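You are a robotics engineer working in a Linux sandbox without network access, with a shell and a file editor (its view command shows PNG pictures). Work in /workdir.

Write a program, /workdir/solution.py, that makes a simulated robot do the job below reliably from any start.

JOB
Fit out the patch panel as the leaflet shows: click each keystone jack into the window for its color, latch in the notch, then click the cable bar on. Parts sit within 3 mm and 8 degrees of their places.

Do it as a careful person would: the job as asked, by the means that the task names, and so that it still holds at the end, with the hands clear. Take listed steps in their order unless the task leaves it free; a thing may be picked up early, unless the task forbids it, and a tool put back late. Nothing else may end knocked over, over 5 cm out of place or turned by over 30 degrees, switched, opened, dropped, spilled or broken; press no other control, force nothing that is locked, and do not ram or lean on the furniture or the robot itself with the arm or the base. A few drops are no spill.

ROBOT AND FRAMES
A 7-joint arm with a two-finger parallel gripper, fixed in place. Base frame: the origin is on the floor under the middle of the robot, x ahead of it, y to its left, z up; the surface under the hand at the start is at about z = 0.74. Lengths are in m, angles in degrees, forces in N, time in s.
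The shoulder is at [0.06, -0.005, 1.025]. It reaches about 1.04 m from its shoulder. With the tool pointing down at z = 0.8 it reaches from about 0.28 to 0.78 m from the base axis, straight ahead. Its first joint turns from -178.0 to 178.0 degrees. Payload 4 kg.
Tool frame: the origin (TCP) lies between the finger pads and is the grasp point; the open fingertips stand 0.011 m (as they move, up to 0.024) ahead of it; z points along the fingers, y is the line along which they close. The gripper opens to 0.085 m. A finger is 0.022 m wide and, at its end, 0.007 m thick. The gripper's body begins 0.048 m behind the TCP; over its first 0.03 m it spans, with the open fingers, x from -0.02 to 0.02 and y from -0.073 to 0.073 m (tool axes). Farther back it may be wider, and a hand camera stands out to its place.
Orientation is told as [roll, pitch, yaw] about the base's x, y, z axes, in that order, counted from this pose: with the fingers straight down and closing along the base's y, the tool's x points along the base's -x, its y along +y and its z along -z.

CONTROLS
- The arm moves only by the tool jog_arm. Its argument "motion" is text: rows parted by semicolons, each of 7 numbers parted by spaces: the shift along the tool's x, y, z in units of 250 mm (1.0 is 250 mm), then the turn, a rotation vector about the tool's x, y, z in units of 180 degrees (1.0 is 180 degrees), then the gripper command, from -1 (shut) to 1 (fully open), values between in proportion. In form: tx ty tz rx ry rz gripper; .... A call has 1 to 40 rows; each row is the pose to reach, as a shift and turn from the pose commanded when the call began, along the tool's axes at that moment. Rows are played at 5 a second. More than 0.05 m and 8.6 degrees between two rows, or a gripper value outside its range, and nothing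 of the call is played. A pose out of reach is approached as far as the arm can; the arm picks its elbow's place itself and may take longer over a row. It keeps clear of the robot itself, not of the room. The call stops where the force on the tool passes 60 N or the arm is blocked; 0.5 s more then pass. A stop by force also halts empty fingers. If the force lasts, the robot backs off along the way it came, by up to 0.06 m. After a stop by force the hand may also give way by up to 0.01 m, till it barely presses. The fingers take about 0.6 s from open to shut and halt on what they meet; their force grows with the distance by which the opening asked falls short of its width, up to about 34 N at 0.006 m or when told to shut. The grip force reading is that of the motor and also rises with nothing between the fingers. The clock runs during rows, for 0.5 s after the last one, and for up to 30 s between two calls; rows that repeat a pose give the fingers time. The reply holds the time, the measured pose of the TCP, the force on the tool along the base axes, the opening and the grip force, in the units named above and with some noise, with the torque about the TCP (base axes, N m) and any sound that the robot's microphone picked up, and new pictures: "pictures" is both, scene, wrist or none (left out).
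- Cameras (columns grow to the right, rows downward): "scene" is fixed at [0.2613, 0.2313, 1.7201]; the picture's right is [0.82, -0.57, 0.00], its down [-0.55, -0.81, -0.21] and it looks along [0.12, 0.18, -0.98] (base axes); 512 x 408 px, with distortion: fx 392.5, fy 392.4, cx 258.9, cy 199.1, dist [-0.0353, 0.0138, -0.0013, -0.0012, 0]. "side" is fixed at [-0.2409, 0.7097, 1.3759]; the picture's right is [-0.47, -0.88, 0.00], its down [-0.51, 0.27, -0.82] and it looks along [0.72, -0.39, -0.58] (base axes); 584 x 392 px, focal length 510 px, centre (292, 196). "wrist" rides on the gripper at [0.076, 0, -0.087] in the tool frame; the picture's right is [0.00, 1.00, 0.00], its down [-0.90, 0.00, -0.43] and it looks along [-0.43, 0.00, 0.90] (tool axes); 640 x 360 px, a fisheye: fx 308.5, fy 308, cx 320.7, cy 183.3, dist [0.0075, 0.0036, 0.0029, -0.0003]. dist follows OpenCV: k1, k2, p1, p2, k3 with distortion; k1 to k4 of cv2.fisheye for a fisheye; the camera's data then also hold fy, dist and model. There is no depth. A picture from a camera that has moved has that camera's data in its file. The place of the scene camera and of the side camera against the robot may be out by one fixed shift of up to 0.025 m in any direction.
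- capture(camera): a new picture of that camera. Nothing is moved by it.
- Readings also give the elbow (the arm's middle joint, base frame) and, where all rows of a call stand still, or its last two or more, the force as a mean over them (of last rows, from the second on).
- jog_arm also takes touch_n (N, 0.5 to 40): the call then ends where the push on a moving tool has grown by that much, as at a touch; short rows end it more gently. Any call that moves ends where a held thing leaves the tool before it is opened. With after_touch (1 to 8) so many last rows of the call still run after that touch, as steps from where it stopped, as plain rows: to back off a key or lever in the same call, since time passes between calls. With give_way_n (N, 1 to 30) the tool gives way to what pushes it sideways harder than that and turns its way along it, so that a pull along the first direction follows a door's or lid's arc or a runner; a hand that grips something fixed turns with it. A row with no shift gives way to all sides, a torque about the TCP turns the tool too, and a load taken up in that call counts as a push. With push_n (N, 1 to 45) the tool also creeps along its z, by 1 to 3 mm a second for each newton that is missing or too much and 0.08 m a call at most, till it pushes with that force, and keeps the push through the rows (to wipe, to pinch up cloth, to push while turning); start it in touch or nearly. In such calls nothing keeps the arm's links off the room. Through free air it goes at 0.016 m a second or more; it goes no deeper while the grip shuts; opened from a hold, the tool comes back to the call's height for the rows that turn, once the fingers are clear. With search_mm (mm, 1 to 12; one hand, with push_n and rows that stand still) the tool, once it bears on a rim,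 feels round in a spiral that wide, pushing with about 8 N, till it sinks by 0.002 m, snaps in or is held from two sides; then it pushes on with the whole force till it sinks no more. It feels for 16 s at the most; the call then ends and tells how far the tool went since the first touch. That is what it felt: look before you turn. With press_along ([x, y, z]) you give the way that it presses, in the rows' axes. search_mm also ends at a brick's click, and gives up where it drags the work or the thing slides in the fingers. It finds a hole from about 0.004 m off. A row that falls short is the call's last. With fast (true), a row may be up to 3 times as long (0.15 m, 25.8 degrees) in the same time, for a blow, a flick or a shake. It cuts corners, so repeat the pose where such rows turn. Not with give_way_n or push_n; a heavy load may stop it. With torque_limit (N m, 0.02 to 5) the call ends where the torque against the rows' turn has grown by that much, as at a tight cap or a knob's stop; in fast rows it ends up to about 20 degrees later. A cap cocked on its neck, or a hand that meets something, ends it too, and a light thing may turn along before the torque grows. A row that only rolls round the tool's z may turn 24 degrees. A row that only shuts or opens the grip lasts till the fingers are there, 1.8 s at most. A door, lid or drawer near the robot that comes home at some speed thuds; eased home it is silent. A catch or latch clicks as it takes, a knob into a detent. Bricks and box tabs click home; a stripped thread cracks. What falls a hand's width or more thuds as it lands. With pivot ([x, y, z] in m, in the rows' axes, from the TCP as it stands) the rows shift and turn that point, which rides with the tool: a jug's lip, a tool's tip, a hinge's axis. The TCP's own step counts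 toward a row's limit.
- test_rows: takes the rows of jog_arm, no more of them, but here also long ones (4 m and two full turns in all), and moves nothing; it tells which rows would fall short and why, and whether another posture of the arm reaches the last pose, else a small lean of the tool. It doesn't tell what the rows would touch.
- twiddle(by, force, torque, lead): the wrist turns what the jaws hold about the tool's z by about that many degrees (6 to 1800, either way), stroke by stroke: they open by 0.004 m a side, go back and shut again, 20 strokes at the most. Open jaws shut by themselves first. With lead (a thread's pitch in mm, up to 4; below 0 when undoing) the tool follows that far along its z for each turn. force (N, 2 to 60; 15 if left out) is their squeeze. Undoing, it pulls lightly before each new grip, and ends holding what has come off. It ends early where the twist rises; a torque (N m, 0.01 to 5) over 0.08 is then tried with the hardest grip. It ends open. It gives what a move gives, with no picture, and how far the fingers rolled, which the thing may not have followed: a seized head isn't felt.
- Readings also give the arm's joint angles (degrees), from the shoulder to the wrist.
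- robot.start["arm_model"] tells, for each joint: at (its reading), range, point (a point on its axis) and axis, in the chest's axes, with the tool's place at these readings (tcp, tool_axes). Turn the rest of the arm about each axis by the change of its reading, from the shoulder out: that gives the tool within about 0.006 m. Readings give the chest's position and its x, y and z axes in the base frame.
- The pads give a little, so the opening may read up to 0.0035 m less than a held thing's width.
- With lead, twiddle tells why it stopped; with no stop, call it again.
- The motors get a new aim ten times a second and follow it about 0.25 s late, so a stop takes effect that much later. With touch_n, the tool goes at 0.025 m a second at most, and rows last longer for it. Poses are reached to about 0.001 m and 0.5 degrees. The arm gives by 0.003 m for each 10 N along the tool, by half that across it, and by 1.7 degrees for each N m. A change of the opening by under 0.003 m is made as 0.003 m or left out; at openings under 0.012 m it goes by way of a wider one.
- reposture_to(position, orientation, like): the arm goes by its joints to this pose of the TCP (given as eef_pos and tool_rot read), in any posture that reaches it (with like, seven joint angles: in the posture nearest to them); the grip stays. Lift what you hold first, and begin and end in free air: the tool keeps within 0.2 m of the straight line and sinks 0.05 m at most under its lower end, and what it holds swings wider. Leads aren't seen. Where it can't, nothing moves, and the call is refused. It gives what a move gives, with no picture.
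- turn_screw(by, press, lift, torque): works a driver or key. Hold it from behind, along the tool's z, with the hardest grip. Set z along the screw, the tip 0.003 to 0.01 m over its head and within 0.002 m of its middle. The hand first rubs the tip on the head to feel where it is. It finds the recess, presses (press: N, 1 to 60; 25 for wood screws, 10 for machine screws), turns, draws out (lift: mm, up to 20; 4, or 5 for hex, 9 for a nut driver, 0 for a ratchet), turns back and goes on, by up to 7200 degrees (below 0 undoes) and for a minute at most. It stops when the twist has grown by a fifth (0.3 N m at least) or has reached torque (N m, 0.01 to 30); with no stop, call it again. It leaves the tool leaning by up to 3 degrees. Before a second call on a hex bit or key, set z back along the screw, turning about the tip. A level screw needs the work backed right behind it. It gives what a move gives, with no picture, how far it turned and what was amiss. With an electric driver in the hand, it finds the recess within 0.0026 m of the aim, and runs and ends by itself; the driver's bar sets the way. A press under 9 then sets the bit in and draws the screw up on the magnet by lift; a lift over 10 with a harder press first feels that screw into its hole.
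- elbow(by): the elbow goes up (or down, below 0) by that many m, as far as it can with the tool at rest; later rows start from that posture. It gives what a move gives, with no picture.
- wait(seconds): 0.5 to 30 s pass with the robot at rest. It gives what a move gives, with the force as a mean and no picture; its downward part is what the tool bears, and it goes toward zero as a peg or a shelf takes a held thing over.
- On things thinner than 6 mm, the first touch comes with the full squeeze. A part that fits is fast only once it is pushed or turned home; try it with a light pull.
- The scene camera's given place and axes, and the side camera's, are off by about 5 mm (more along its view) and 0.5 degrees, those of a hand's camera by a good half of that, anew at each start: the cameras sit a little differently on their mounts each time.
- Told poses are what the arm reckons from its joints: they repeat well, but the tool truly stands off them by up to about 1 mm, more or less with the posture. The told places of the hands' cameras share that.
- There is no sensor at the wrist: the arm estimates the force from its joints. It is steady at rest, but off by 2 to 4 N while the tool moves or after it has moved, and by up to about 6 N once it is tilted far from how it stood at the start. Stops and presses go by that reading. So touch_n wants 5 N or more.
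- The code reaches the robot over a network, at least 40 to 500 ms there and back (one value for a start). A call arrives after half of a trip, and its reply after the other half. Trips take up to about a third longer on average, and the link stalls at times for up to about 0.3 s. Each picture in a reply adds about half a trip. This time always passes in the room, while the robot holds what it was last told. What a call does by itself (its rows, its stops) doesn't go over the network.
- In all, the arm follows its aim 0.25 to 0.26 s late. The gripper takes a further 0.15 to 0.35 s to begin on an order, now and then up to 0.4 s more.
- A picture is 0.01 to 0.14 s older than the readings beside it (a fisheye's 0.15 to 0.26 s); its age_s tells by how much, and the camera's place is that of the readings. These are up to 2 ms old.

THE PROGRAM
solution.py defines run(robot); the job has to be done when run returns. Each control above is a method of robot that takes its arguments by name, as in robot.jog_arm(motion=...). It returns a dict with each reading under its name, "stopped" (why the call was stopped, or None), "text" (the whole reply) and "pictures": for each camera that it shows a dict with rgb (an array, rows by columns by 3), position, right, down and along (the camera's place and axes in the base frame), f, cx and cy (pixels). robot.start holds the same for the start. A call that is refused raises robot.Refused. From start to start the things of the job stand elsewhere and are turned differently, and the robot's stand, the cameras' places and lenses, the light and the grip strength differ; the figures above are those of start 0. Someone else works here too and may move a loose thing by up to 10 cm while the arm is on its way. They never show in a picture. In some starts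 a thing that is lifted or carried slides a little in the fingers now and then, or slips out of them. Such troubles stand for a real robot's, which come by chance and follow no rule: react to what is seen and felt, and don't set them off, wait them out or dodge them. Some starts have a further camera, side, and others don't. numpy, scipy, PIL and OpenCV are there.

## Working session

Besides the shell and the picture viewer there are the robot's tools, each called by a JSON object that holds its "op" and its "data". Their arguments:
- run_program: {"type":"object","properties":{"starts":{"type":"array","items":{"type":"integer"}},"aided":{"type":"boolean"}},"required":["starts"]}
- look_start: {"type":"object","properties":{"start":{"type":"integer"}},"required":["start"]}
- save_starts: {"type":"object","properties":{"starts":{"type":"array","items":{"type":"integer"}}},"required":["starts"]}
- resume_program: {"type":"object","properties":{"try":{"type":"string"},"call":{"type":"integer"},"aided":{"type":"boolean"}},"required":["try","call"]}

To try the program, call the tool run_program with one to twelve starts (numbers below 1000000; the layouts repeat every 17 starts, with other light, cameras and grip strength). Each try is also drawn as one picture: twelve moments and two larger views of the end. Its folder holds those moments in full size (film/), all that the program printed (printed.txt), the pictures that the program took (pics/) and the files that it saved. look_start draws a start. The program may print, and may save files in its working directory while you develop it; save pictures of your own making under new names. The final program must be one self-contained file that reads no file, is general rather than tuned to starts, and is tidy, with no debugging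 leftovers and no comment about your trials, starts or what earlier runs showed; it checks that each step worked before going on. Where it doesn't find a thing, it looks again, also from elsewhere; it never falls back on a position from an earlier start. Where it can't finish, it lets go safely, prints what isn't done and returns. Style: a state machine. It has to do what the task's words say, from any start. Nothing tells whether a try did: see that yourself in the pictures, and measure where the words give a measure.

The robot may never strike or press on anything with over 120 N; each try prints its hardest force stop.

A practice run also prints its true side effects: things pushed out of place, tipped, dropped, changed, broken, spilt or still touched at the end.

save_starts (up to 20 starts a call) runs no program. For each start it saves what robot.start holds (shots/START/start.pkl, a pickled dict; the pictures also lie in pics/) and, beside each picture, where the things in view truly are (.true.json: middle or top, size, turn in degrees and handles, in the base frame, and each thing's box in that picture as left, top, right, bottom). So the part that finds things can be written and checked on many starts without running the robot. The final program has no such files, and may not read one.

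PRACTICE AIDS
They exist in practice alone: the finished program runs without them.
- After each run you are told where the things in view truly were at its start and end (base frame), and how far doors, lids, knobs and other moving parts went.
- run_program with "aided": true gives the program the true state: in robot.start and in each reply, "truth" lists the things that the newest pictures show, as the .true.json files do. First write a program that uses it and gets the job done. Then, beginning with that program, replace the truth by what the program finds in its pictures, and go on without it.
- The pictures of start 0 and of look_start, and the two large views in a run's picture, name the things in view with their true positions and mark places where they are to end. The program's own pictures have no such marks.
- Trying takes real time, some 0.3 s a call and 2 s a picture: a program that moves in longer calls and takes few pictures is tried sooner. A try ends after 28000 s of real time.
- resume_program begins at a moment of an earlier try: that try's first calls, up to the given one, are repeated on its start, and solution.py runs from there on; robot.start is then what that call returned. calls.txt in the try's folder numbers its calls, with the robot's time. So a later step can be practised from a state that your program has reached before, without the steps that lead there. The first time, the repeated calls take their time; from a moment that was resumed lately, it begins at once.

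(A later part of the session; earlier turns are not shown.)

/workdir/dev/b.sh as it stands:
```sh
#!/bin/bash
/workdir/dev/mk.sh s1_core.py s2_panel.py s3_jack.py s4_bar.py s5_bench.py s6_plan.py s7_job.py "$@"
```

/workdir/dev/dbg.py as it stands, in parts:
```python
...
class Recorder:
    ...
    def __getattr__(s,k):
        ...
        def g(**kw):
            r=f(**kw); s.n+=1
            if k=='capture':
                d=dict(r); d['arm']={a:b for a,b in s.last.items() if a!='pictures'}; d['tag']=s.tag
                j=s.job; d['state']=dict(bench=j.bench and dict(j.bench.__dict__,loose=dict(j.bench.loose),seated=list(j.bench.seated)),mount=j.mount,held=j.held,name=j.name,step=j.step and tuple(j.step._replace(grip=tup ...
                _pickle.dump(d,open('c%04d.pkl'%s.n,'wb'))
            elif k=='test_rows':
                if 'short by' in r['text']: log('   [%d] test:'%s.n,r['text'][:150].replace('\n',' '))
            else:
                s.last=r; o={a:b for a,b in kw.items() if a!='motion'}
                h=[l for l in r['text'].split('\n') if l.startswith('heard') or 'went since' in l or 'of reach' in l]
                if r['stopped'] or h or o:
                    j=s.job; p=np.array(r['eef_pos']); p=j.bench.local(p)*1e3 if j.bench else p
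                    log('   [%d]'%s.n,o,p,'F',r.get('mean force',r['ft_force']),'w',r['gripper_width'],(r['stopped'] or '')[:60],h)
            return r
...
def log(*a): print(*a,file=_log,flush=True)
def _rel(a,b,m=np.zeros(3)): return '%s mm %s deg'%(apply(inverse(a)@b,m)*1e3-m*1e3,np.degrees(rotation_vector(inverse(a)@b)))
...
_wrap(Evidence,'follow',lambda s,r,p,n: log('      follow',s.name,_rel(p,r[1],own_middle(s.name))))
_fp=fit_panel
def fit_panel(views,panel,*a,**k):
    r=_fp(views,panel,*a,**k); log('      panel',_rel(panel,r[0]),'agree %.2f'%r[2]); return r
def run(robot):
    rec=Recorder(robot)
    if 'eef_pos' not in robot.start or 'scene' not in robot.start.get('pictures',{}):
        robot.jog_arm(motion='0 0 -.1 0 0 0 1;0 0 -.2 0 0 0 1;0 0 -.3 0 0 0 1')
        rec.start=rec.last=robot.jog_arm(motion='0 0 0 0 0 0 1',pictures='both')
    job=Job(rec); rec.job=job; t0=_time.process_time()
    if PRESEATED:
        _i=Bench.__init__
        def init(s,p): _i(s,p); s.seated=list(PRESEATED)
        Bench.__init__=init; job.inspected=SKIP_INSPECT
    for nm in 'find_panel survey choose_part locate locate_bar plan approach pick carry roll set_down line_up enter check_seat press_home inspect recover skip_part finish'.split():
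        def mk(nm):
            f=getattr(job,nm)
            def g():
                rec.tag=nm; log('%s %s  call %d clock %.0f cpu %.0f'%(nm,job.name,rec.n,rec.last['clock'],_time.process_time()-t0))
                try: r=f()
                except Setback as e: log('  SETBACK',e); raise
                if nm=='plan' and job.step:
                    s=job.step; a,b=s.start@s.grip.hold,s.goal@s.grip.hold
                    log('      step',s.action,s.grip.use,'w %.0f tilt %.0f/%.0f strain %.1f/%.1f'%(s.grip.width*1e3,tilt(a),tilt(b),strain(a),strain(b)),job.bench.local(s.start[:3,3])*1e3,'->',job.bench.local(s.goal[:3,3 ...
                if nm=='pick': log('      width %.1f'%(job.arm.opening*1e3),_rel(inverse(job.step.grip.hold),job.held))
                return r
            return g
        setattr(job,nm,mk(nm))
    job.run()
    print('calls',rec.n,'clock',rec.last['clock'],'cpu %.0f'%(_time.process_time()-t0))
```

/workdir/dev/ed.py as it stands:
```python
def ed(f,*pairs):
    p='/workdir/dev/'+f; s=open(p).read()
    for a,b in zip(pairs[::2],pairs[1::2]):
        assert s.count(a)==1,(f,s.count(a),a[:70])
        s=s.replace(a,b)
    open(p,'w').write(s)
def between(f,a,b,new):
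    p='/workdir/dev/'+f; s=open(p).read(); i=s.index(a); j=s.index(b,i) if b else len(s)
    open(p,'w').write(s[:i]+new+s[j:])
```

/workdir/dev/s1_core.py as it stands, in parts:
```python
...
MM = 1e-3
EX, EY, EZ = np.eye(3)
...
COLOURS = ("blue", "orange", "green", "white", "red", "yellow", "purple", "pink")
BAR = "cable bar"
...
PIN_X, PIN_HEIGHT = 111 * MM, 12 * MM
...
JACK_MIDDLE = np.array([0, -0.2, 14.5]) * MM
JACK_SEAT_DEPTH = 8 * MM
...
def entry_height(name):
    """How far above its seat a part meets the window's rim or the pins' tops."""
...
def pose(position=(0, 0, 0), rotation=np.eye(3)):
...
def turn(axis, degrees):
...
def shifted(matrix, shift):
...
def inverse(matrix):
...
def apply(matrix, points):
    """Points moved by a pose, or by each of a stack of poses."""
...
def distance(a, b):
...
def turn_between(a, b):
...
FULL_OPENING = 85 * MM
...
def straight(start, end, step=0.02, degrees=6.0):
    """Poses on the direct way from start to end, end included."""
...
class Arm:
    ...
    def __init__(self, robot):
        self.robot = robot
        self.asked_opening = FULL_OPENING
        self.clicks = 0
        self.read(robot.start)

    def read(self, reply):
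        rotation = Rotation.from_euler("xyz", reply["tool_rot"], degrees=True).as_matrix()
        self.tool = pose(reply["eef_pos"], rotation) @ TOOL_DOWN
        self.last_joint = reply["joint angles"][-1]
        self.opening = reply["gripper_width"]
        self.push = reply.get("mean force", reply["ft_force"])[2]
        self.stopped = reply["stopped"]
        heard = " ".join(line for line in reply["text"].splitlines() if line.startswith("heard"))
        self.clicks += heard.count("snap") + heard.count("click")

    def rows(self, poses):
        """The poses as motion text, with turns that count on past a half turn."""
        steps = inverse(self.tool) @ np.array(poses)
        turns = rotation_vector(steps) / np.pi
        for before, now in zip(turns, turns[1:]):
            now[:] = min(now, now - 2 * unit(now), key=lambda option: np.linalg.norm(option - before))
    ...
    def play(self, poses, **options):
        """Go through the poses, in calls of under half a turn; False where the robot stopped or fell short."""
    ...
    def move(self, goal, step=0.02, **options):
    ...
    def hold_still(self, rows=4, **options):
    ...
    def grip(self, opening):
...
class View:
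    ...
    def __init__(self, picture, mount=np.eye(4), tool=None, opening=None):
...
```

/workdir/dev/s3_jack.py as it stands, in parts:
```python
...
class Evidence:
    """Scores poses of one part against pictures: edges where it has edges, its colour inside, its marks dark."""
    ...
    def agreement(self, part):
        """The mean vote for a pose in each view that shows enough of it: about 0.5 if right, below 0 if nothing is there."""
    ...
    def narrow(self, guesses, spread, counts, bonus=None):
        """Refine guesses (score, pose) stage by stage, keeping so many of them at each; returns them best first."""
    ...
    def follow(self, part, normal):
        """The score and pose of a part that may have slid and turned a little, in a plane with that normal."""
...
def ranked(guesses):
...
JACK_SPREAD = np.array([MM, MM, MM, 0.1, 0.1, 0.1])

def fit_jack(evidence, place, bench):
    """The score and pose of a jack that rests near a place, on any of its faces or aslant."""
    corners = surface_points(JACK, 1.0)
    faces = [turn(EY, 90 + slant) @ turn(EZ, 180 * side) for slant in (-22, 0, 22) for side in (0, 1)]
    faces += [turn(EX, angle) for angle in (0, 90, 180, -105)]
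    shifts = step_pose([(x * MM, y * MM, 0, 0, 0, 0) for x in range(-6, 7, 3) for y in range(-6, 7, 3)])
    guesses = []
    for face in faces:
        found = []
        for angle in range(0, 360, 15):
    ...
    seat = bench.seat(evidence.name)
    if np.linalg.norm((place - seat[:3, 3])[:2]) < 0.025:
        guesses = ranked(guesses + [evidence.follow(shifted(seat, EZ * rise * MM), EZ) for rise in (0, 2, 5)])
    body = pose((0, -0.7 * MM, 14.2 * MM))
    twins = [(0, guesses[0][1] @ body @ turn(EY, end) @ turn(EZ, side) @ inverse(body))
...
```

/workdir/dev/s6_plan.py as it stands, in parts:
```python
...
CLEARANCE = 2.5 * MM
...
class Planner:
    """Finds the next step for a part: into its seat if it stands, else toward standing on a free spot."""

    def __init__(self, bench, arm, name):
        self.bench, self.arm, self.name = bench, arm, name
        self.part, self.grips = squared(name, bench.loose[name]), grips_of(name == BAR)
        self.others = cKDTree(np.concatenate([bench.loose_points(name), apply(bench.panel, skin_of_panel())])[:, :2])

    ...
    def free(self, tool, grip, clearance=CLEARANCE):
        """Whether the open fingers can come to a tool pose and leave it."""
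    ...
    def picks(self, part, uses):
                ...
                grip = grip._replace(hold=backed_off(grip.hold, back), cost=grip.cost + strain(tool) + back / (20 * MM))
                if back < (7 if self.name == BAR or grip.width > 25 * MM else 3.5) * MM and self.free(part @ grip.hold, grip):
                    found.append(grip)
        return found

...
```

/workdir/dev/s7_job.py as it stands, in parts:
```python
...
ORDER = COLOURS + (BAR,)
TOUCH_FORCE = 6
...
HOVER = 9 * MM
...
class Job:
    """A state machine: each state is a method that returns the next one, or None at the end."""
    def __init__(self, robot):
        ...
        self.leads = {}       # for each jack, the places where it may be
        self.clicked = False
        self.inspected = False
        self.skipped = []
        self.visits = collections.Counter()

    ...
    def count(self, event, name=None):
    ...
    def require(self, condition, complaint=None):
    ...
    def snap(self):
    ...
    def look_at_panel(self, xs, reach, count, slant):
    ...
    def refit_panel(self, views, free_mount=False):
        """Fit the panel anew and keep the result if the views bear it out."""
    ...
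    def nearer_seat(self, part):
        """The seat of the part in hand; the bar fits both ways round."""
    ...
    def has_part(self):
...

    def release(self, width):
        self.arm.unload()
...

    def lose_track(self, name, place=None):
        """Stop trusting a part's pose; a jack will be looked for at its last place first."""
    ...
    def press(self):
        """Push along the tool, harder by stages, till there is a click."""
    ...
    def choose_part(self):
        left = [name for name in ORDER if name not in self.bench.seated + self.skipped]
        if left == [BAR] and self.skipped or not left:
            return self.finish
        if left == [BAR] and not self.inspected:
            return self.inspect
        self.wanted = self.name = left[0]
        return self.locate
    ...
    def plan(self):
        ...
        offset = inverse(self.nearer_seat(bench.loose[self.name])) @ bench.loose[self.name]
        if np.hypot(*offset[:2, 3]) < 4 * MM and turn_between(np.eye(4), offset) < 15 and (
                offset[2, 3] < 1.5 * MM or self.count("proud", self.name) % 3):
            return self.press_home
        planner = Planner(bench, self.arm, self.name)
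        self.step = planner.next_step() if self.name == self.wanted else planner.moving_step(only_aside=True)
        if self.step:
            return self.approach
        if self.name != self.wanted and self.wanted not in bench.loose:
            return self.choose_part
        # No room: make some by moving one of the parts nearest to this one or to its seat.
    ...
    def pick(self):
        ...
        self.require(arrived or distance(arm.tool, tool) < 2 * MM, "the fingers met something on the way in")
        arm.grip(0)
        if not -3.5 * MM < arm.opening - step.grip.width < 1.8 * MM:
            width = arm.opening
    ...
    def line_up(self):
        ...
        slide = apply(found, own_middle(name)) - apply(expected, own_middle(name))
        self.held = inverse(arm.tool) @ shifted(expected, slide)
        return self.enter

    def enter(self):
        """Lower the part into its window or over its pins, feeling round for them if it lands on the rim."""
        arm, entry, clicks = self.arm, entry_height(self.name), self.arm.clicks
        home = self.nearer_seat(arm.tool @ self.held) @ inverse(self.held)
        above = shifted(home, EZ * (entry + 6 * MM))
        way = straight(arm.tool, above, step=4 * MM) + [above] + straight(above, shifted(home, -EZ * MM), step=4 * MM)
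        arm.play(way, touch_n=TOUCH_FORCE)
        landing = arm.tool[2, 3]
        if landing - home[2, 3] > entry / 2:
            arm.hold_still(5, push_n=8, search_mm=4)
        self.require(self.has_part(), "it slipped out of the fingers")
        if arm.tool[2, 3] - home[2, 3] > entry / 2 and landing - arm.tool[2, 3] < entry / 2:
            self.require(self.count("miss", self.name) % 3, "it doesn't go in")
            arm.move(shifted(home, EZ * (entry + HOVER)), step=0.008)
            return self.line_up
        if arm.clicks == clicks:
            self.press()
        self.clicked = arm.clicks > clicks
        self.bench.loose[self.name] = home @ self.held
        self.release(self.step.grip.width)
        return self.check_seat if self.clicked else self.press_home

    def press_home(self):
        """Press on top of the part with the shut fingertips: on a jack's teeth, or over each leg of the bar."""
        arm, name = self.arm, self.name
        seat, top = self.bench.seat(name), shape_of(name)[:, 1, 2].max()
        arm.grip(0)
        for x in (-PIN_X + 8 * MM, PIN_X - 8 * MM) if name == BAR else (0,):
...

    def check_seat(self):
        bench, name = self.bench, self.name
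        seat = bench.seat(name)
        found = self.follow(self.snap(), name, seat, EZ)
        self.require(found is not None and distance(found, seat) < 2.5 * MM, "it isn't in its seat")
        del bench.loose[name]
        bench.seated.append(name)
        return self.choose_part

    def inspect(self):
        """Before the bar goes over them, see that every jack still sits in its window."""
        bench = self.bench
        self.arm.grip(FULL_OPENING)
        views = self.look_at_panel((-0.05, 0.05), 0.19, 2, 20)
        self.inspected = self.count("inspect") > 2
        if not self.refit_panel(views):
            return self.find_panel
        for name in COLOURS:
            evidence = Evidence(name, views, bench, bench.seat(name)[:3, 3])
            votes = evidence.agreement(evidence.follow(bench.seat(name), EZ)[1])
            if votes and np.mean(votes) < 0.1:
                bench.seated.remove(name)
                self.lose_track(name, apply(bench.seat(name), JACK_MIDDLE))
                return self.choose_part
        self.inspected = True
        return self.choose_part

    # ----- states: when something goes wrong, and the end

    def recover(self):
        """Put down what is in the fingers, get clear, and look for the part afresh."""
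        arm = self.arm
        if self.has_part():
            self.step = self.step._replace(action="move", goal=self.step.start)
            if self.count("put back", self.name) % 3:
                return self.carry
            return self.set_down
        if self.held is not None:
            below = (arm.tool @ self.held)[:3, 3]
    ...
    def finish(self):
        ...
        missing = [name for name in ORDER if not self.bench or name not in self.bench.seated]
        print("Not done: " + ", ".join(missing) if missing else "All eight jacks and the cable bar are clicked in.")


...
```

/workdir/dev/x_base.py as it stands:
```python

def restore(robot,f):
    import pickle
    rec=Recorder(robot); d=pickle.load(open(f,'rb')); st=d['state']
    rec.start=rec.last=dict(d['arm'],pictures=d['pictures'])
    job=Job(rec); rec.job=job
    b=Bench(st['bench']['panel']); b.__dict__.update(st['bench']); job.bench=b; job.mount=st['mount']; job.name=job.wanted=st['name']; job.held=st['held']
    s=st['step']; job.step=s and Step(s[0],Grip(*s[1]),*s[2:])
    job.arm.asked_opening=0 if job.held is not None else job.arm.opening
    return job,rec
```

```bash
cd /workdir; python dev/aim.py 'runs/02[23]*' 2>&1 | tail -40; sed -n 60,140p runs/023_start17/log.txt | cut -c1-220
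```

```text
022_start18 ssss.sss dx [ 0.6  1.7  0.7 -1.8 -0.2  0.6  0.8 -1.1] dy [-0.4  0.3  0.  -0.2 -0.1 -0.9  0.8 -0.8]
      slide x [-0.4  1.6  0.7 -1.  -0.6  0.   0.5 -0.1] z [-0.  -0.4 -0.3 -1.  -0.1  0.   0.3  0.8] touch z [41. 45. 41. 46. 35. 40. 41. 40.]
022_start19 .s.s..s. dx [ 0.   0.1  0.  -0.4  0.4  0.4  1.4 -2.2] dy [1.  1.3 0.1 0.6 0.4 0.7 0.  1.5]
      slide x [-1.2  0.2 -0.   0.3 -0.2 -0.6 -1.  -0.8] z [ 0.8  0.   0.5 -1.   0.8  0.5 -0.9  0.2] touch z [35. 40. 36. 41. 35. 35. 42. 36.]
022_start23 s.s....s dx [ 0.6  0.1  0.5  0.4 -0.4  0.2  0.4 -0.3] dy [ 1.1  1.1  0.9 -0.4  0.9  0.5  0.8  1.3]
      slide x [ 0.4 -0.4  0.6  0.1  0.6  0.4  0.6 -0.8] z [-0.5  0.5  0.4  0.7  0.3 -0.4  0.6  0.2] touch z [41. 35. 41. 34. 34. 35. 34. 38.]
022_start27 .ssss..s dx [ 0.   0.7  0.6  1.6  0.8 -0.1  0.  -2.4] dy [ 0.1  0.3 -1.1 -0.8 -0.9  0.1 -0.4 -0.3]
      slide x [-0.5 -0.4  0.9  1.  -0.3  0.1  0.1 -0.5] z [-0.8 -0.6  0.2  1.1  0.4 -0.3  0.3  0.2] touch z [35. 40. 42. 41. 41. 35. 35. 41.]
023_start17 ssssssss dx [ 1.3  3.5  0.6  0.6  0.7  1.9 -0.4  0.2] dy [-1.6 -1.5 -0.9 -0.7 -2.  -0.9 -1.6 -1.2]
      slide x [-0.   1.2 -0.4 -0.1 -0.3  1.  -0.7  1.4] z [-0.7 -1.2 -0.2 -0.6 -0.6 -1.8  0.6  1.9] touch z [41. 42. 40. 41. 42. 43. 42. 39.]
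023_start20 s..sss.. dx [ 0.2 -0.3  0.  -3.   2.9  0.7  0.4 -0.2] dy [1.1 0.4 0.7 1.1 1.5 0.6 0.5 1.4]
      slide x [ 0.4 -1.1 -0.9 -1.4  1.9  0.2  0.7  0. ] z [-0.3 -0.1  0.2 -1.3 -0.9 -0.6  0.6  0.7] touch z [41. 38. 36. 41. 41. 40. 35. 35.]
023_start21 ..s..ss. dx [-0.3 -0.1  0.2  0.1  0.4  0.1 -0.4 -0.1] dy [ 0.1  0.3 -0.6  0.7  0.5  0.  -0.8  0.6]
      slide x [ 0.  -0.2  0.6 -0.8  0.2 -0.4  0.4  0.4] z [-0.1  0.1 -0.3  0.2  0.1  0.1  0.9  1.2] touch z [36. 35. 41. 36. 35. 41. 40. 35.]
023_start22 s.sss... dx [ 0.1 -0.1  4.   0.6  0.2  0.1  0.3  0.1] dy [ 1.2  0.5 -0.4  0.6  0.9  0.6  0.3  0.6]
      slide x [ 0.7  0.3  0.7  0.  -0.5  0.4  0.1  0.9] z [-0.7  0.1 -0.7 -0.2  0.2 -0.  -0.1 -0.8] touch z [41. 34. 43. 40. 40. 35. 37. 35.]
023_start24 ssss.s.s dx [ 2.   0.2  2.8  0.8 -0.3  0.5 -0.4  0.6] dy [0.3 0.1 0.4 0.9 0.7 0.1 0.1 1. ]
      slide x [-0.1 -0.4  0.9  0.7  0.3  0.2  0.7 -0.2] z [-0.9  0.3 -0.2 -0.1  0.3 -0.3  0.9 -0.8] touch z [42. 41. 42. 40. 35. 40. 34. 40.]
023_start25 sss.s..s dx [ 0.9  0.6 -0.6 -0.1  0.6 -0.1  0.1  0.4] dy [0.8 0.3 0.6 0.5 0.4 0.3 0.8 0.1]
      slide x [-0.2 -0.5 -0.7 -0.4 -0.4  0.4 -0.1 -0.6] z [-0.2  0.   0.1 -0.2  0.1 -0.   0.9 -0.4] touch z [41. 39. 41. 35. 40. 35. 35. 40.]
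023_start26 s.sssss. dx [ 0.5 -0.3  0.9  0.6  0.5  1.1 -0.1 -0.3] dy [-0.6  0.1  0.1 -0.4  0.1 -0.7 -0.4 -0.3]
      slide x [ 0.2 -1.   0.3  0.1 -0.9  0.   0.6 -1.1] z [ 0.  -1.2  0.  -0.4  0.4 -0.3 -0.1 -0.2] touch z [40. 38. 41. 41. 40. 41. 40. 35.]
023_start28 ssss.sss dx [ 1.9  1.6 -0.8  1.6  0.1  0.1 -1.   0.1] dy [-0.4 -0.9  0.2 -0.8 -0.8 -1.5 -1.4 -0.3]
      slide x [ 0.4  0.6 -0.8 -0.4  0.1  0.5  1.7 -0.9] z [-0.  -0.3 -0.8  0.   0.6  0.1  1.4  0.4] touch z [40. 42. 43. 40. 35. 40. 40. 41.]
mean [ 0.34  0.09 -5.11] std [1.02 0.79 2.82]
[ 0.28  0.76 -0.29 -0.52 -0.04  0.1 ] 0.8492874027752915
[ 0.09 -0.11 -0.93 -0.09 -0.09 -0.35] 0.719059207163371
no search [-0.05  0.43 -1.5 ] [0.44 0.48 0.42] [2.21 1.46 3.6 ] search [ 0.57 -0.1  -7.18] [1.17 0.86 0.81] 0.6354166666666666
pick orange  call 87 clock 201 cpu 20
   [89] {'touch_n': 8} [-166.43 -143.43   15.64] F [-1.7, -0.3, -0.8] w 0.028  []
      width 17.6 [ 0.2   0.   -0.61] mm [0. 0. 0.] deg
carry orange  call 90 clock 206 cpu 20
set_down orange  call 92 clock 212 cpu 20
   [93] {'touch_n': 5} [-191.94   12.89   26.74] F [-1.6, 0.5, 3.8] w 0.0176  []
plan orange  call 95 clock 218 cpu 20
      step seat seat w 17 tilt 0/0 strain 0.0/0.0 [-209.2     9.04  -10.97] -> [-60.   0.  -8.]
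approach orange  call 96 clock 218 cpu 20
      follow orange [ 1.08  1.44 -0.03] mm [ 0.   -0.   -0.21] deg
      confirms orange [0.48]
pick orange  call 99 clock 223 cpu 21
   [101] {'touch_n': 8} [-208.13    9.84   31.14] F [-1.8, -1.3, 0.0] w 0.0288  []
      width 17.6 [-0.28  0.   -0.54] mm [0. 0. 0.] deg
carry orange  call 102 clock 228 cpu 21
line_up orange  call 104 clock 233 cpu 21
      panel [ 0.02 -0.03  0.  ] mm [0.   0.   0.02] deg agree 0.77
      follow orange [ 1.24  0.28 -1.21] mm [ 0.   -1.66  0.  ] deg
      confirms orange [0.51]
enter orange  call 105 clock 233 cpu 21
   [106] {'touch_n': 6} [-61.28  -0.94  42.14] F [-1.9, -0.5, -0.8] w 0.0176 stopped in row 6: the force on the tool changed by as much a []
   [107] {'push_n': 8, 'search_mm': 4} [-57.18  -3.34  35.14] F [-2.21, -1.33, 7.25] w 0.0176 stopped in row 5: it sank and bears again, or is held from t ['the tool went since the first touch: [0.0012, -0.0046, -0.0069]
   [108] {'push_n': 15} [-57.25  -2.71  34.74] F [-3.44, -2.09, 12.96] w 0.0176  []
   [109] {'push_n': 25} [-57.81  -2.43  33.84] F [-4.36, -4.96, 23.14] w 0.0176  ['heard: snap']
check_seat orange  call 112 clock 250 cpu 21
      follow orange [ 1.84 -0.13  0.03] mm [0.   0.   0.44] deg
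      confirms orange [0.5]
choose_part orange  call 113 clock 250 cpu 21
locate green  call 113 clock 250 cpu 21
      confirms green [0.59 0.55 0.63]
      confirms white [-0.15  0.14]
      confirms yellow [0.72 0.51 0.52]
plan green  call 120 clock 268 cpu 27
      step move move w 28 tilt 15/15 strain 0.0/0.0 [260.54  69.88  -2.26] -> [ 15.78 -96.41  -2.8 ]
approach green  call 121 clock 268 cpu 28
      follow green [0.   0.06 0.49] mm [-0.21 -0.   -0.02] deg
      confirms green [0.52]
pick green  call 125 clock 285 cpu 28
   [127] {'touch_n': 8} [275.56  71.88  19.84] F [-1.9, 0.3, 1.8] w 0.0396  []
      width 28.8 [-0.31 -0.14  0.  ] mm [0. 0. 0.] deg
carry green  call 128 clock 290 cpu 28
set_down green  call 130 clock 295 cpu 28
   [131] {'touch_n': 5} [ 30.4  -94.24  20.14] F [-2.9, -1.3, 2.3] w 0.0288 stopped in row 5: the force on the tool changed by as much a []
locate green  call 133 clock 300 cpu 28
      confirms green [0.61 0.59 0.69]
plan green  call 140 clock 316 cpu 30
      step move stand w 17 tilt 44/45 strain 0.0/0.2 [ 16.03 -96.31  -2.25] -> [-209.6     8.49  -11.  ]
approach green  call 141 clock 316 cpu 31
      follow green [ 0.02 -0.06 -0.74] mm [-0.57  0.01  0.03] deg
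      confirms green [0.66]
pick green  call 144 clock 326 cpu 31
   [146] {'touch_n': 8} [ 47.15 -77.48  16.64] F [-0.4, 0.0, 0.7] w 0.0288  []
      width 17.6 [-0.7   0.   -0.17] mm [0. 0. 0.] deg
carry green  call 147 clock 331 cpu 31
set_down green  call 149 clock 340 cpu 31
   [150] {'touch_n': 5} [-191.96   13.01   27.14] F [-0.5, -0.3, 6.5] w 0.0176  []
plan green  call 153 clock 347 cpu 31
      step seat seat w 17 tilt 0/0 strain 0.0/0.0 [-210.28    8.86  -10.93] -> [-36.   0.  -8.]
approach green  call 154 clock 347 cpu 31
      follow green [-2.13  0.93 -0.06] mm [ 0.02  0.   -0.15] deg
      confirms green [0.54]
pick green  call 157 clock 352 cpu 31
   [159] {'touch_n': 8} [-212.96    8.83   30.64] F [-3.5, -0.8, 1.6] w 0.0288  []
      width 17.6 [ 0.47  0.   -0.01] mm [0. 0. 0.] deg
carry green  call 160 clock 357 cpu 31
line_up green  call 162 clock 362 cpu 31
      panel [ 0.45 -0.18  0.  ] mm [0.   0.   0.09] deg agree 0.78
      follow green [ 0.56  0.15 -0.76] mm [-0.   -1.88  0.  ] deg
      confirms green [0.46]
enter green  call 163 clock 362 cpu 32
   [164] {'touch_n': 6} [-37.4   -1.4   41.64] F [-0.8, -0.7, -0.2] w 0.0176 stopped in row 6: the force on the tool changed by as much a []
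   [165] {'push_n': 8, 'search_mm': 4} [-43.19   4.97  41.24] F [-1.27, -1.83, 8.46] w 0.0176  ['the tool went since the first touch: [0.0004, 0.0085, -0.0003]', 'heard: pop']
line_up green  call 166 clock 375 cpu 32
      panel [-0.63  0.67  0.  ] mm [ 0.    0.   -0.03] deg agree 0.96
      follow green [-0.37  0.18 -0.15] mm [ 0.    1.37 -0.  ] deg
      confirms green [0.43]
enter green  call 167 clock 375 cpu 32
   [168] {'touch_n': 6} [-36.14  -0.88  40.24] F [-1.7, 0.9, 0.8] w 0.0176 stopped in row 6: the force on the tool changed by as much a []
   [169] {'push_n': 8, 'search_mm': 4} [-35.15  -2.15  34.64] F [-3.0, -1.13, 6.89] w 0.0176 stopped in row 5: it sank and bears again, or is held from t ['the tool went since the first touch: [-0.0002, -0.0018, -0.0056]
   [170] {'push_n': 15} [-35.36  -1.8   34.44] F [-3.43, -2.73, 13.04] w 0.0176  []
   [171] {'push_n': 25} [-35.5   -1.8   33.44] F [-5.55, -6.79, 23.08] w 0.0176  ['heard: snap']
```

```bash
cd /workdir; python - <<'E'
import pickle,glob
d=pickle.load(open('runs/023_start17/c0069.pkl','rb')); print(d.keys()); print(d['text']); print(d['arm']['text'])
n=0
for f in glob.glob('runs/02[23]*/c*.pkl'):
    d=pickle.load(open(f,'rb')); n+=1
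    if 'heard' in d['text']: print(f,d['text'])
print(n)
E
grep -ho "heard: [a-z ,]*" runs/*/log.txt | sort | uniq -c; grep -h "left the to\|thud" runs/02[23]*/log.txt | cut -c1-200; cat /tmp/tp.py /tmp/tb.py dev/off.py; du -sh runs; df -h /workdir | tail -1
```

```text
dict_keys(['stopped', 'text', 'taken', 'pictures', 'arm', 'tag', 'state'])
taken
clock: 154.9
eef_pos: [0.3365, 0.4977, 0.8092]
tool_rot: [0.1, -0.1, -45.1]
ft_force: [-0.6, 0.4, 0.4]
torque: [0.03, 0.04, -0.13]
gripper_width: 0.0176
grip_force: 33.9
joint angles: [52.0, 50.0, -16.7, 77.1, 15.7, 55.1, 62.9]
elbow: [0.2619, 0.249, 1.2971]
joints allow a turn about the tool's z of: [290.0, -140.0]
chest position: [-0.0001, 0.0, 1.0248]
chest axes: [[1.0, 0.0, 0.0], [0.0, 1.0, 0.0], [0.0, 0.0, 1.0]]
1336
      1 heard: pop
      1 heard: pop, pop
    119 heard: snap
   [92] {} [-163.19  -87.72   45.86] F [-1.6, 0.6, 1.6] w 0.0 stopped in row 19: the held thing left the tool; the command []
  SETBACK stopped in row 19: the held thing left the tool; the commanded pose is now the measured one
   [222] {} [-91.1   82.5   45.56] F [0.1, 0.8, -0.8] w 0.0 stopped in row 3: the held thing left the tool; the commande []
  SETBACK stopped in row 3: the held thing left the tool; the commanded pose is now the measured one
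   [426] {} [ 93.36 102.51  71.46] F [0.8, 1.1, 0.5] w 0.0 stopped in row 3: the held thing left the tool; the commande []
  SETBACK stopped in row 3: the held thing left the tool; the commanded pose is now the measured one
   [299] {} [34.63 -0.31 64.74] F [-1.2, -1.0, 0.5] w 0.0 stopped in row 12: the held thing left the tool; the command []
  SETBACK stopped in row 12: the held thing left the tool; the commanded pose is now the measured one
   [419] {} [233.86 -23.11  49.94] F [-0.9, -2.2, 1.1] w 0.0 stopped in row 17: the held thing left the tool; the command []
  SETBACK stopped in row 17: the held thing left the tool; the commanded pose is now the measured one
   [164] {} [30.62  8.23 85.31] F [1.2, 0.8, -2.0] w 0.0 stopped in row 11: the held thing left the tool; the command []
  SETBACK stopped in row 11: the held thing left the tool; the commanded pose is now the measured one
   [47] {} [-84.14  -0.83  50.65] F [-0.2, -0.7, 3.0] w 0.0 stopped in row 8: the held thing left the tool; the commande []
  SETBACK stopped in row 8: the held thing left the tool; the commanded pose is now the measured one
   [384] {} [160.25  23.51  70.45] F [-0.8, 0.5, 2.3] w 0.0 stopped in row 26: the held thing left the tool; the command []
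  SETBACK stopped in row 26: the held thing left the tool; the commanded pose is now the measured one
   [469] {} [ 61.63 111.78  40.35] F [0.0, 2.1, 0.0] w 0.0 stopped in row 8: the held thing left the tool; the commande []
  SETBACK stopped in row 8: the held thing left the tool; the commanded pose is now the measured one
   [107] {} [ 304.81 -134.87   29.78] F [-0.6, -0.5, -0.2] w 0.0 stopped in row 3: the held thing left the tool; the commande []
  SETBACK stopped in row 3: the held thing left the tool; the commanded pose is now the measured one
   [278] {} [-154.86   54.11   47.18] F [1.2, 1.0, -1.5] w 0.0 stopped in row 16: the held thing left the tool; the command []
  SETBACK stopped in row 16: the held thing left the tool; the commanded pose is now the measured one
   [418] {} [176.02 -16.91  60.58] F [-0.5, -0.5, -1.2] w 0.0 stopped in row 3: the held thing left the tool; the commande []
  SETBACK stopped in row 3: the held thing left the tool; the commanded pose is now the measured one
   [208] {} [-200.82  -42.     50.57] F [0.8, 3.3, -0.2] w 0.0 stopped in row 12: the held thing left the tool; the command []
  SETBACK stopped in row 12: the held thing left the tool; the commanded pose is now the measured one
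exec(open('/workdir/dev/off.py').read())
from multiprocessing import Pool
cv2.setNumThreads(1)
BS=pickle.load(open('/workdir/dev/benches.pkl','rb'))
class FA:
    tool=pose((.4,.2,1))@TOOL_DOWN; last_joint=0
    def can_play(s,p): return True
def one(k):
    b=Bench(BS[k]['panel']); b.chroma=BS[k]['chroma']; b.leaflet=BS[k]['leaflet']; b.loose=dict(BS[k]['loose']); o=[]; t0=time.time(); tm=0
    B=b.loose[BAR]
    if B[2,1]<0: b.loose[BAR]=B@turn(EZ,180)
    for n in COLOURS+(BAR,):
        r=[]
        for i in range(5):
            t=time.time(); p=Planner(b,FA(),n); st=p.next_step(); tm=max(tm,time.time()-t)
            if st is None: r.append('NONE(%d)'%len(p.picks(p.part,['seat','stand','move']))); break
            pk=st.start@st.grip.hold; e=st.goal@st.grip.hold
            r.append('%s%d/%d(%.1f,%.1f)'%(st.grip.use[:2],tilt(pk),tilt(e),strain(pk),strain(e)))
            if n==BAR: r.append(str(np.round(b.local(st.goal[:3,3])[:2]*1e3)))
            b.loose[n]=st.goal
            if distance(st.goal,b.seat(n))<1e-4: break
        del b.loose[n]; b.seated.append(n)
        if n==BAR or len(r)!=2 or 'NONE' in ''.join(r) or max(strain(pk),strain(e))>.6: o.append(n[:3]+':'+' '.join(r))
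        elif float(r[0].split('(')[1].split(',')[0])>.7: o.append(n[:3]+':'+' '.join(r))
    return '%d %.0fs max %.1f '%(k,time.time()-t0,tm)+' | '.join(o)
if __name__=='__main__':
    for r in Pool(2).imap(one,range(17)): print(r,flush=True)
exec(open('/tmp/tp.py').read().split('def one')[0])
ims=[]
for run,calls in (('023_start22',(494,516,540)),('023_start28',(431,463))):
  fs=sorted(glob.glob(f'/workdir/runs/{run}/c0*.pkl')); num=lambda f:int(f[-8:-4])
  for c in calls:
    f=[f for f in fs if num(f)>=c][0]; st=pickle.load(open(f,'rb'))['state']
    b=Bench(st['bench']['panel']); b.__dict__.update(st['bench']); n=BAR
    raw=b.loose[BAR]; p=Planner(b,FA(),n); P=p.part
    print(run,f[-9:],'feet',np.round(b.local(apply(raw,[(-.111,0,0),(.111,0,0)]))*1e3,1).tolist(),'rail',np.round(b.local(apply(raw,[(-.111,0,.0395),(.111,0,.0395)]))*1e3,1).tolist(),'roll %.1f'%angle_between(raw[:3,2],EZ))
    g0=[g for g in fs if num(g)<c][-1] if c!=431 else f
    v=loadview(g0,st['mount']); ims.append(overlay(v,BAR,raw,160,1,at=apply(raw,(0,0,.02)))[60:260])
    rows=[]
    for g in p.grips:
        t=P@g.hold
        if tilt(t)<MOST_TILT and abs(t[2,1])<.6:
            pads = surface_points(finger_boxes(round((g.width + FINGER_PLAY / 2) / MM))[:2], 4 * MM)
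            back = max(1.4 * MM - b.height(apply(t, pads)), 0) / -t[2, 2]; t=backed_off(t,back)
            room=b.room([backed_off(t,l) for l in np.linspace(0,APPROACH,4)],g.width+FINGER_PLAY,n)
            rows.append((back,'   %s w%.0f tilt %.0f ycl %.2f strain %.1f back %.1f room %.1f'%(g.use,g.width*1e3,tilt(t),t[2,1],strain(t),back*1e3,room*1e3)))
    for r in sorted(rows)[:8:2]: print(r[1])
save('/tmp/o.png',grid(ims,3))
import pickle,glob,os,sys,time
for _f in ('s1_core','s2_panel','s3_jack','s4_bar','s5_bench','s6_plan'):
    if os.path.exists(f'/workdir/dev/{_f}.py'): exec(open(f'/workdir/dev/{_f}.py').read())
np.set_printoptions(precision=4,suppress=True,linewidth=160)
def loadview(f,mount=np.eye(4)):
    d=pickle.load(open(f,'rb')); a=d['arm']
    if 'wrist' not in d['pictures']: return None
    T=pose(a['eef_pos'],Rotation.from_euler('xyz',a['tool_rot'],degrees=True).as_matrix())@TOOL_DOWN
    v=View(d['pictures']['wrist'],mount,T,a['gripper_width']); v.tag=d.get('tag'); v.file=f; v.truth={t['name']:t for t in d.get('truth',[])}; v.arm=a
    return v
def loadrun(r,mount=None):
    cal=pickle.load(open(r+'/cal.pkl','rb')) if os.path.exists(r+'/cal.pkl') else dict(mount=np.eye(4),panel=None)
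    vs=[loadview(f,cal['mount'] if mount is None else mount) for f in sorted(glob.glob(r+'/c0*.pkl')+glob.glob(r+'/c1*.pkl'))]
    return [v for v in vs if v],cal
def yaw(T): return np.degrees(np.arctan2(T[1,0],T[0,0]))
def save(f,im): cv2.imwrite(f,np.clip(im,0,255).astype(np.uint8)[...,::-1] if im.ndim==3 else np.clip(im,0,255).astype(np.uint8))
def grid(ims,cols):
    ims=[i if i.ndim==3 else np.dstack([i]*3) for i in ims]
    h=max(i.shape[0] for i in ims); w=max(i.shape[1] for i in ims)
    ims=[np.pad(np.float32(i),((0,h-i.shape[0]),(0,w-i.shape[1]),(0,0))) for i in ims]
    while len(ims)%cols: ims.append(np.zeros_like(ims[0]))
    return np.vstack([np.hstack(ims[k:k+cols]) for k in range(0,len(ims),cols)])
RUNS=['/workdir/runs/014_start0']+[f'/workdir/runs/015_start{i}' for i in range(1,13)]+[f'/workdir/runs/016_start{i}' for i in range(13,17)]
def crop(v,p,r=48,s=2):
    u=v.project(p); M=np.array([[s,0,r*s-u[0]*s],[0,s,r*s-u[1]*s]],float)
    return cv2.warpAffine(v.rgb,M,(2*r*s,2*r*s),flags=cv2.INTER_CUBIC) if s!=1 else cv2.warpAffine(v.rgb,M,(2*r,2*r)),M
def boardchroma(vs,P):
    g=Map(P,(-.29,.29),(-.13,.1),BOARD_TOP,.005); bs=[]
    for v in vs[:3]:
        rgb,seen=g.lay_out(v); bs.append(np.median(chroma(rgb[seen]),0))
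    return np.median(bs,0)
def overlay(v,name,T,r=40,s=3,at=None):
    im,M=crop(v,apply(T,own_middle(name)) if at is None else at,r,s); im=np.ascontiguousarray(np.clip(im,0,255).astype(np.uint8))
    eye=apply(inverse(T),v.camera[:3,3]); pairs,ins=probes(name==BAR,tuple(eye),tuple(np.round(T[2,:3]/abs(T[2,:3]).max()*.51)),.5e-3); n=len(ins)
    for pts,col in ((pairs[:n].mean(1),(0,255,255)),(pairs[n:,0],(255,255,0))):
        for u in v.project(apply(T,pts))@M[:,:2].T+M[:,2]: cv2.circle(im,(int(round(u[0]*8)),int(round(u[1]*8))),6,col,-1,cv2.LINE_AA,3)
    return im
def label(im,t):
    cv2.putText(im,t,(2,12),0,.42,(0,0,0),3); cv2.putText(im,t,(2,12),0,.42,(255,255,255),1); return im
2.6G	runs
/dev/vda        252G  4.1G   78G   5% /
```

```bash
cd /workdir; cp -r dev dev_bak3; grep -B6 -A3 "pop, pop" runs/*/log.txt | cut -c1-220; cat > /tmp/e1.py <<'E'
exec(open('/workdir/dev/ed.py').read())
ed('s1_core.py','''        self.clicks = 0
''','''        self.clicks = self.pops = 0  # how often a latch was heard to take, and to let go
''','''        self.clicks += heard.count("snap") + heard.count("click")
''','''        self.clicks += heard.count("snap") + heard.count("click")
        self.pops += heard.count("pop")

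    @property
    def latched(self):
        return self.clicks - self.pops
''')
ed('s3_jack.py','''def fit_jack(evidence, place, bench):''','''def fit_in_window(evidence, seat):
    """The score and pose of a jack that is in its window, though it may stand proud or lean."""
    rim = pose(JACK_SEAT_DEPTH * EZ)
    leans = [np.eye(4)] + [turn(axis, degrees) for axis in (EX, EY) for degrees in (-14, 14)]
    guesses = [(0, shifted(seat, EZ * rise * MM) @ rim @ lean @ inverse(rim)) for rise in (1, 4) for lean in leans]
    return evidence.narrow(guesses, JACK_SPREAD, (0, 10, 3, 1))[0]


def fit_jack(evidence, place, bench):''',
'''        guesses = ranked(guesses + [evidence.follow(shifted(seat, EZ * rise * MM), EZ) for rise in (0, 2, 5)])
''','''        guesses = ranked(guesses + [evidence.follow(seat, EZ), fit_in_window(evidence, seat)])
''')
ed('s6_plan.py','''    def __init__(self, bench, arm, name):
        self.bench, self.arm, self.name = bench, arm, name
''','''    def __init__(self, bench, arm, name, pick_clearance=CLEARANCE):
        self.bench, self.arm, self.name, self.pick_clearance = bench, arm, name, pick_clearance
''','''                if back < (7 if self.name == BAR or grip.width > 25 * MM else 3.5) * MM and self.free(part @ grip.hold, grip):
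''','''                most_back = (7 if self.name == BAR or grip.width > 25 * MM else 3.5) * MM
                if back < most_back and self.free(part @ grip.hold, grip, self.pick_clearance):
''')
ed('s7_job.py','''        self.clicked = False
        self.inspected = False
''','''        self.misses = [np.zeros(3)]  # how far from the aim the windows were felt to be, along the tool's axes
        self.pops_before = {}        # for each seated part, the number of pops heard until it was last pressed home
        self.inspected = False
''',
'''    def release(self, width):''','''    def has_latched(self):
        """Whether more latches have taken than the seated parts account for."""
        return self.arm.latched > len(self.bench.seated)

    def suspects(self):
        """If a latch has let go, the seated jacks to which it may belong."""
        short = self.arm.latched < len(self.bench.seated)
        return [name for name in self.bench.seated if short and self.pops_before[name] < self.arm.pops]

    def release(self, width):''',
'''        if left == [BAR] and self.skipped or not left:
            return self.finish
        if left == [BAR] and not self.inspected:
            return self.inspect
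''','''        if left == [BAR] and self.skipped or not left:
            return self.finish
        if (self.suspects() or left == [BAR] and not self.inspected) and self.count("inspect") < 20:
            return self.inspect
''',
'''        if np.hypot(*offset[:2, 3]) < 4 * MM and turn_between(np.eye(4), offset) < 15 and (
                offset[2, 3] < 1.5 * MM or self.count("proud", self.name) % 3):
            return self.press_home
        planner = Planner(bench, self.arm, self.name)
''','''        in_window = np.hypot(*offset[:2, 3]) < 5 * MM and turn_between(np.eye(4), offset) < 25
        if in_window and (offset[2, 3] < 1.5 * MM or self.has_latched() or self.count("proud", self.name) % 3):
            return self.press_home
        planner = Planner(bench, self.arm, self.name, CLEARANCE - min(self.visits["no room", self.name], 3) * MM)
''',
'''        if self.name != self.wanted and self.wanted not in bench.loose:
''','''        self.count("no room", self.name)
        if self.name != self.wanted and self.wanted not in bench.loose:
''',
'''        self.held = inverse(arm.tool) @ shifted(expected, slide)
''','''        self.held = inverse(arm.tool) @ shifted(expected, slide * np.interp(np.linalg.norm(slide), (2 * MM, 4 * MM), (0.25, 1)))
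''')
between('s7_job.py','    def enter(self):','    def press_home(self):','''    def enter(self):
        """Lower the part into its window or over its pins, feeling round for them if it lands on the rim."""
        arm, name, entry, clicks = self.arm, self.name, entry_height(self.name), self.arm.clicks
        seat = self.nearer_seat(arm.tool @ self.held)
        aim = seat @ inverse(self.held)
        home = aim @ pose(np.median(self.misses, axis=0))
        above = shifted(home, EZ * (entry + 6 * MM))
        way = straight(arm.tool, above, step=4 * MM) + [above] + straight(above, shifted(home, -EZ * MM), step=4 * MM)
        arm.play(way, touch_n=TOUCH_FORCE)
        landing = arm.tool[2, 3]
        if landing - home[2, 3] > entry / 2:
            arm.hold_still(5, push_n=8, search_mm=3 if self.visits["miss", name] else 2)
        self.require(self.has_part(), "it slipped out of the fingers")
        if arm.clicks == clicks and arm.tool[2, 3] - home[2, 3] > entry / 2 and landing - arm.tool[2, 3] < entry / 2:
            self.require(self.count("miss", name) % 3, "it doesn't go in")
            arm.move(shifted(home, EZ * (entry + HOVER)), step=0.008)
            return self.line_up
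        if arm.clicks == clicks:
            self.press()
        clicked = arm.clicks > clicks
        if clicked:
            self.misses.append((inverse(aim) @ arm.tool)[:3, 3] * (1, 1, 0))
        self.bench.loose[name] = seat
        self.release(self.step.grip.width)
        return self.check_seat if clicked else self.press_home

''')
between('s7_job.py','    def check_seat(self):','    # ----- states: when something','''    def check_seat(self):
        bench, name = self.bench, self.name
        seat = bench.seat(name)
        found = self.follow(self.snap(), name, seat, EZ)
        self.require(self.has_latched() or found is not None and distance(found, seat) < 2.5 * MM, "it isn't in its seat")
        del bench.loose[name]
        bench.seated.append(name)
        self.pops_before[name] = self.arm.pops
        return self.choose_part

    def inspect(self):
        """After a pop, and before the bar goes over them: see that each jack still sits square in its window."""
        bench = self.bench
        self.arm.grip(FULL_OPENING)
        views = self.look_at_panel((-0.05, 0.05), 0.19, 2, 20)
        if not self.refit_panel(views):
            return self.find_panel
        doubts, suspects = {}, self.suspects()
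        for name in bench.seated:
            seat = bench.seat(name)
            evidence = Evidence(name, views, bench, seat[:3, 3])
            square, aslant = (np.mean(evidence.agreement(fit) or [1])
                              for _, fit in (evidence.follow(seat, EZ), fit_in_window(evidence, seat)))
            if max(square, aslant) < 0.1 and (name in suspects or self.count("unseen", name) == 1):
                bench.seated.remove(name)
                self.lose_track(name, apply(seat, JACK_MIDDLE))
                return self.choose_part
            if name in suspects or aslant - square > 0.16 and self.count("aslant", name) == 1:
                doubts[name] = aslant - square
        if not doubts:
            self.inspected = len(bench.seated) == len(COLOURS)
            return self.choose_part
        self.wanted = self.name = max(doubts, key=doubts.get)
        bench.seated.remove(self.name)
        bench.loose[self.name] = bench.seat(self.name)
        return self.press_home

''')
ed('s7_job.py','''        if self.has_part():
            self.step = self.step._replace(action="move", goal=self.step.start)
''','''        if self.has_part() and self.has_latched():
            self.release(self.step.grip.width)
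        if self.has_part():
            self.step = self.step._replace(action="move", goal=self.step.start)
''',
'''        print("Not done: " + ", ".join(missing) if missing else "All eight jacks and the cable bar are clicked in.")
''','''        if missing:
            print("Not done: " + ", ".join(missing))
        elif arm.latched < len(ORDER):
            print(f"All parts are in their places, but only {arm.latched} of {len(ORDER)} were heard to latch.")
        else:
            print("All eight jacks and the cable bar are clicked in.")
''')
E
python /tmp/e1.py; cat dev/mk.sh; cat runs/023_start17/calls.txt | sed -n 160,176p | cut -c1-150
```

```text
runs/018_start0/log.txt-      step seat seat w 17 tilt 0/0 strain 0.0/0.0 [-8.45  2.1  -2.68] -> [-12.   0.  -8.]
runs/018_start0/log.txt-approach white  call 35 clock 1767 cpu 22
runs/018_start0/log.txt-      follow white [ 0.96 -2.94 -0.09] mm [-0.04 -0.85  3.86] deg
runs/018_start0/log.txt-      confirms white [0.32]
runs/018_start0/log.txt-pick white  call 38 clock 1776 cpu 23
runs/018_start0/log.txt-   [40] {'touch_n': 8} [-7.53 -2.03 39.65] F [0.4, -1.3, 1.0] w 0.0287  []
runs/018_start0/log.txt:   [41] {} [-7.39 -1.46 40.05] F [1.73, 0.2, 0.65] w 0.0178  ['heard: pop, pop']
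runs/018_start0/log.txt-      width 17.8 [-0.07  0.   -0.62] mm [0. 0. 0.] deg
runs/018_start0/log.txt-carry white  call 41 clock 1782 cpu 23
runs/018_start0/log.txt-line_up white  call 43 clock 1786 cpu 23
#!/bin/bash
# mk.sh parts... -> solution.py
cd /workdir/dev; cat "$@" > ../solution.py; python -c "import ast;ast.parse(open('/workdir/solution.py').read())"
160 357.3 s jog_arm
161 358.6 s jog_arm
162 362.0 s jog_arm
163 362.1 s capture
164 364.4 s jog_arm
165 373.3 s jog_arm
166 374.6 s jog_arm
167 374.8 s capture
168 377.1 s jog_arm
169 381.4 s jog_arm
170 383.1 s jog_arm
171 384.8 s jog_arm
172 386.3 s jog_arm
173 388.6 s jog_arm
174 390.3 s jog_arm
175 390.5 s capture
176 393.5 s jog_arm
```

```bash
cd /workdir; cat > /tmp/e2.py <<'E'
exec(open('/workdir/dev/ed.py').read())
ed('s7_job.py','''            if max(square, aslant) < 0.1 and (name in suspects or self.count("unseen", name) == 1):
''','''            gone = max(square, aslant) < 0.1
            if gone and name in suspects:
''','''            if name in suspects or aslant - square > 0.16 and self.count("aslant", name) == 1:
''','''            if name in suspects or (gone or aslant - square > 0.16) and not self.visits["press", name]:
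''','''        arm.grip(0)
        for x in (-PIN_X''','''        self.count("press", name)
        arm.grip(0)
        for x in (-PIN_X''')
ed('dbg.py','''    job=Job(rec); rec.job=job; t0=_time.process_time()
''','''    job=Job(rec); rec.job=job
''','''    for nm in 'find_panel''','''    drive(job,rec)
def drive(job,rec,first=None):
    t0=_time.process_time()
    for nm in 'find_panel''','''    job.run()
''','''    if first:
        fp=job.find_panel
        def once(): job.find_panel=fp; return getattr(job,first)
        job.find_panel=once
    job.run()
''','''_fp=fit_panel
''','''_fw=fit_in_window
def fit_in_window(e,seat):
    r=_fw(e,seat); log('      window',e.name,_rel(seat,r[1]),np.array(e.agreement(r[1])),np.array(e.agreement(seat))); return r
_fp=fit_panel
''',"mount=j.mount,held","mount=j.mount,clicks=j.arm.clicks,pops=j.arm.pops,held")
ed('x_base.py','''    return job,rec''','''    job.arm.clicks=st.get('clicks',len(b.seated)); job.arm.pops=st.get('pops',0); job.pops_before={n:0 for n in b.seated}
    job.leads={n:[p] for n,p in b.glimpsed.items()}
    return job,rec''')
E
python /tmp/e2.py; cat > dev/x_pop.py <<'E'

def run(robot):
    job,rec=restore(robot,'/workdir/runs/023_start17/c0174.pkl'); job.arm.clicks=3; job.arm.pops=1
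    global ORDER
    ORDER=COLOURS[:4]
    drive(job,rec,'check_seat')
E
ls runs/023_start17/c017*; dev/b.sh dbg.py x_base.py x_pop.py
```

```text
runs/023_start17/c0175.pkl
runs/023_start17/c0178.pkl
```

{"op": "resume_program", "data": {"try": "023_start17", "call": 174}}

```text
start 17: the program crashed; ended at 391 s after 0 calls; force stops 0; side effects: none; picture: runs/025_start17/film.png
truly, at the start (base frame, m): blue keystone middle [0.339, 0.318, 0.756], turned 96.0 degrees; orange keystone middle [0.201, 0.457, 0.756], turned 12.0 degrees; green keystone middle [0.643, 0.299, 0.756], turned 167.0 degrees; white keystone middle [0.249, 0.427, 0.756], turned 34.0 degrees; red keystone middle [0.308, 0.713, 0.751], turned 16.0 degrees; yellow keystone middle [0.606, 0.347, 0.756], turned 144.0 degrees; purple keystone middle [0.445, 0.58, 0.751], turned 65.0 degrees; pink keystone middle [0.558, 0.27, 0.756], turned 65.0 degrees; cable bar middle [0.566, 0.483, 0.752], turned -9.0 degrees; patch panel middle [0.396, 0.438, 0.759], turned -45.0 degrees; panel kit board middle [0.385, 0.428, 0.748], turned -45.0 degrees
truly, at the end (base frame, m): blue keystone middle [0.338, 0.498, 0.766], turned -45.0 degrees; orange keystone middle [0.355, 0.481, 0.766], turned -45.0 degrees; green keystone middle [0.372, 0.464, 0.766], turned -45.0 degrees; white keystone middle [0.249, 0.427, 0.756], turned 34.0 degrees; red keystone middle [0.308, 0.713, 0.751], turned 16.0 degrees; yellow keystone middle [0.606, 0.347, 0.756], turned 144.0 degrees; purple keystone middle [0.445, 0.58, 0.751], turned 65.0 degrees; pink keystone middle [0.558, 0.27, 0.756], turned 65.0 degrees; cable bar middle [0.566, 0.483, 0.752], turned -9.0 degrees; patch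 panel middle [0.396, 0.438, 0.759], turned -45.0 degrees; panel kit board middle [0.385, 0.428, 0.748], turned -45.0 degrees; panel leaflet middle [0.69, 0.65, 0.873], turned -47.0 degrees
Traceback (most recent call last):
  File "solution.py", line 1877, in run
    job,rec=restore(robot,'/workdir/runs/023_start17/c0174.pkl'); job.arm.clicks=3; job.arm.pops=1
            ~~~~~~~^^^^^^^^^^^^^^^^^^^^^^^^^^^^^^^^^^^^^^^^^^^^^
  File "solution.py", line 1866, in restore
    rec=Recorder(robot); d=pickle.load(open(f,'rb')); st=d['state']
                                       ~~~~^^^^^^^^
FileNotFoundError: [Errno 2] No such file or directory: '/workdir/runs/023_start17/c0174.pkl'
```

```bash
cd /workdir; sed -i 's/c0174/c0175/' dev/x_pop.py; dev/b.sh dbg.py x_base.py x_pop.py
```

```text
(no output)
```

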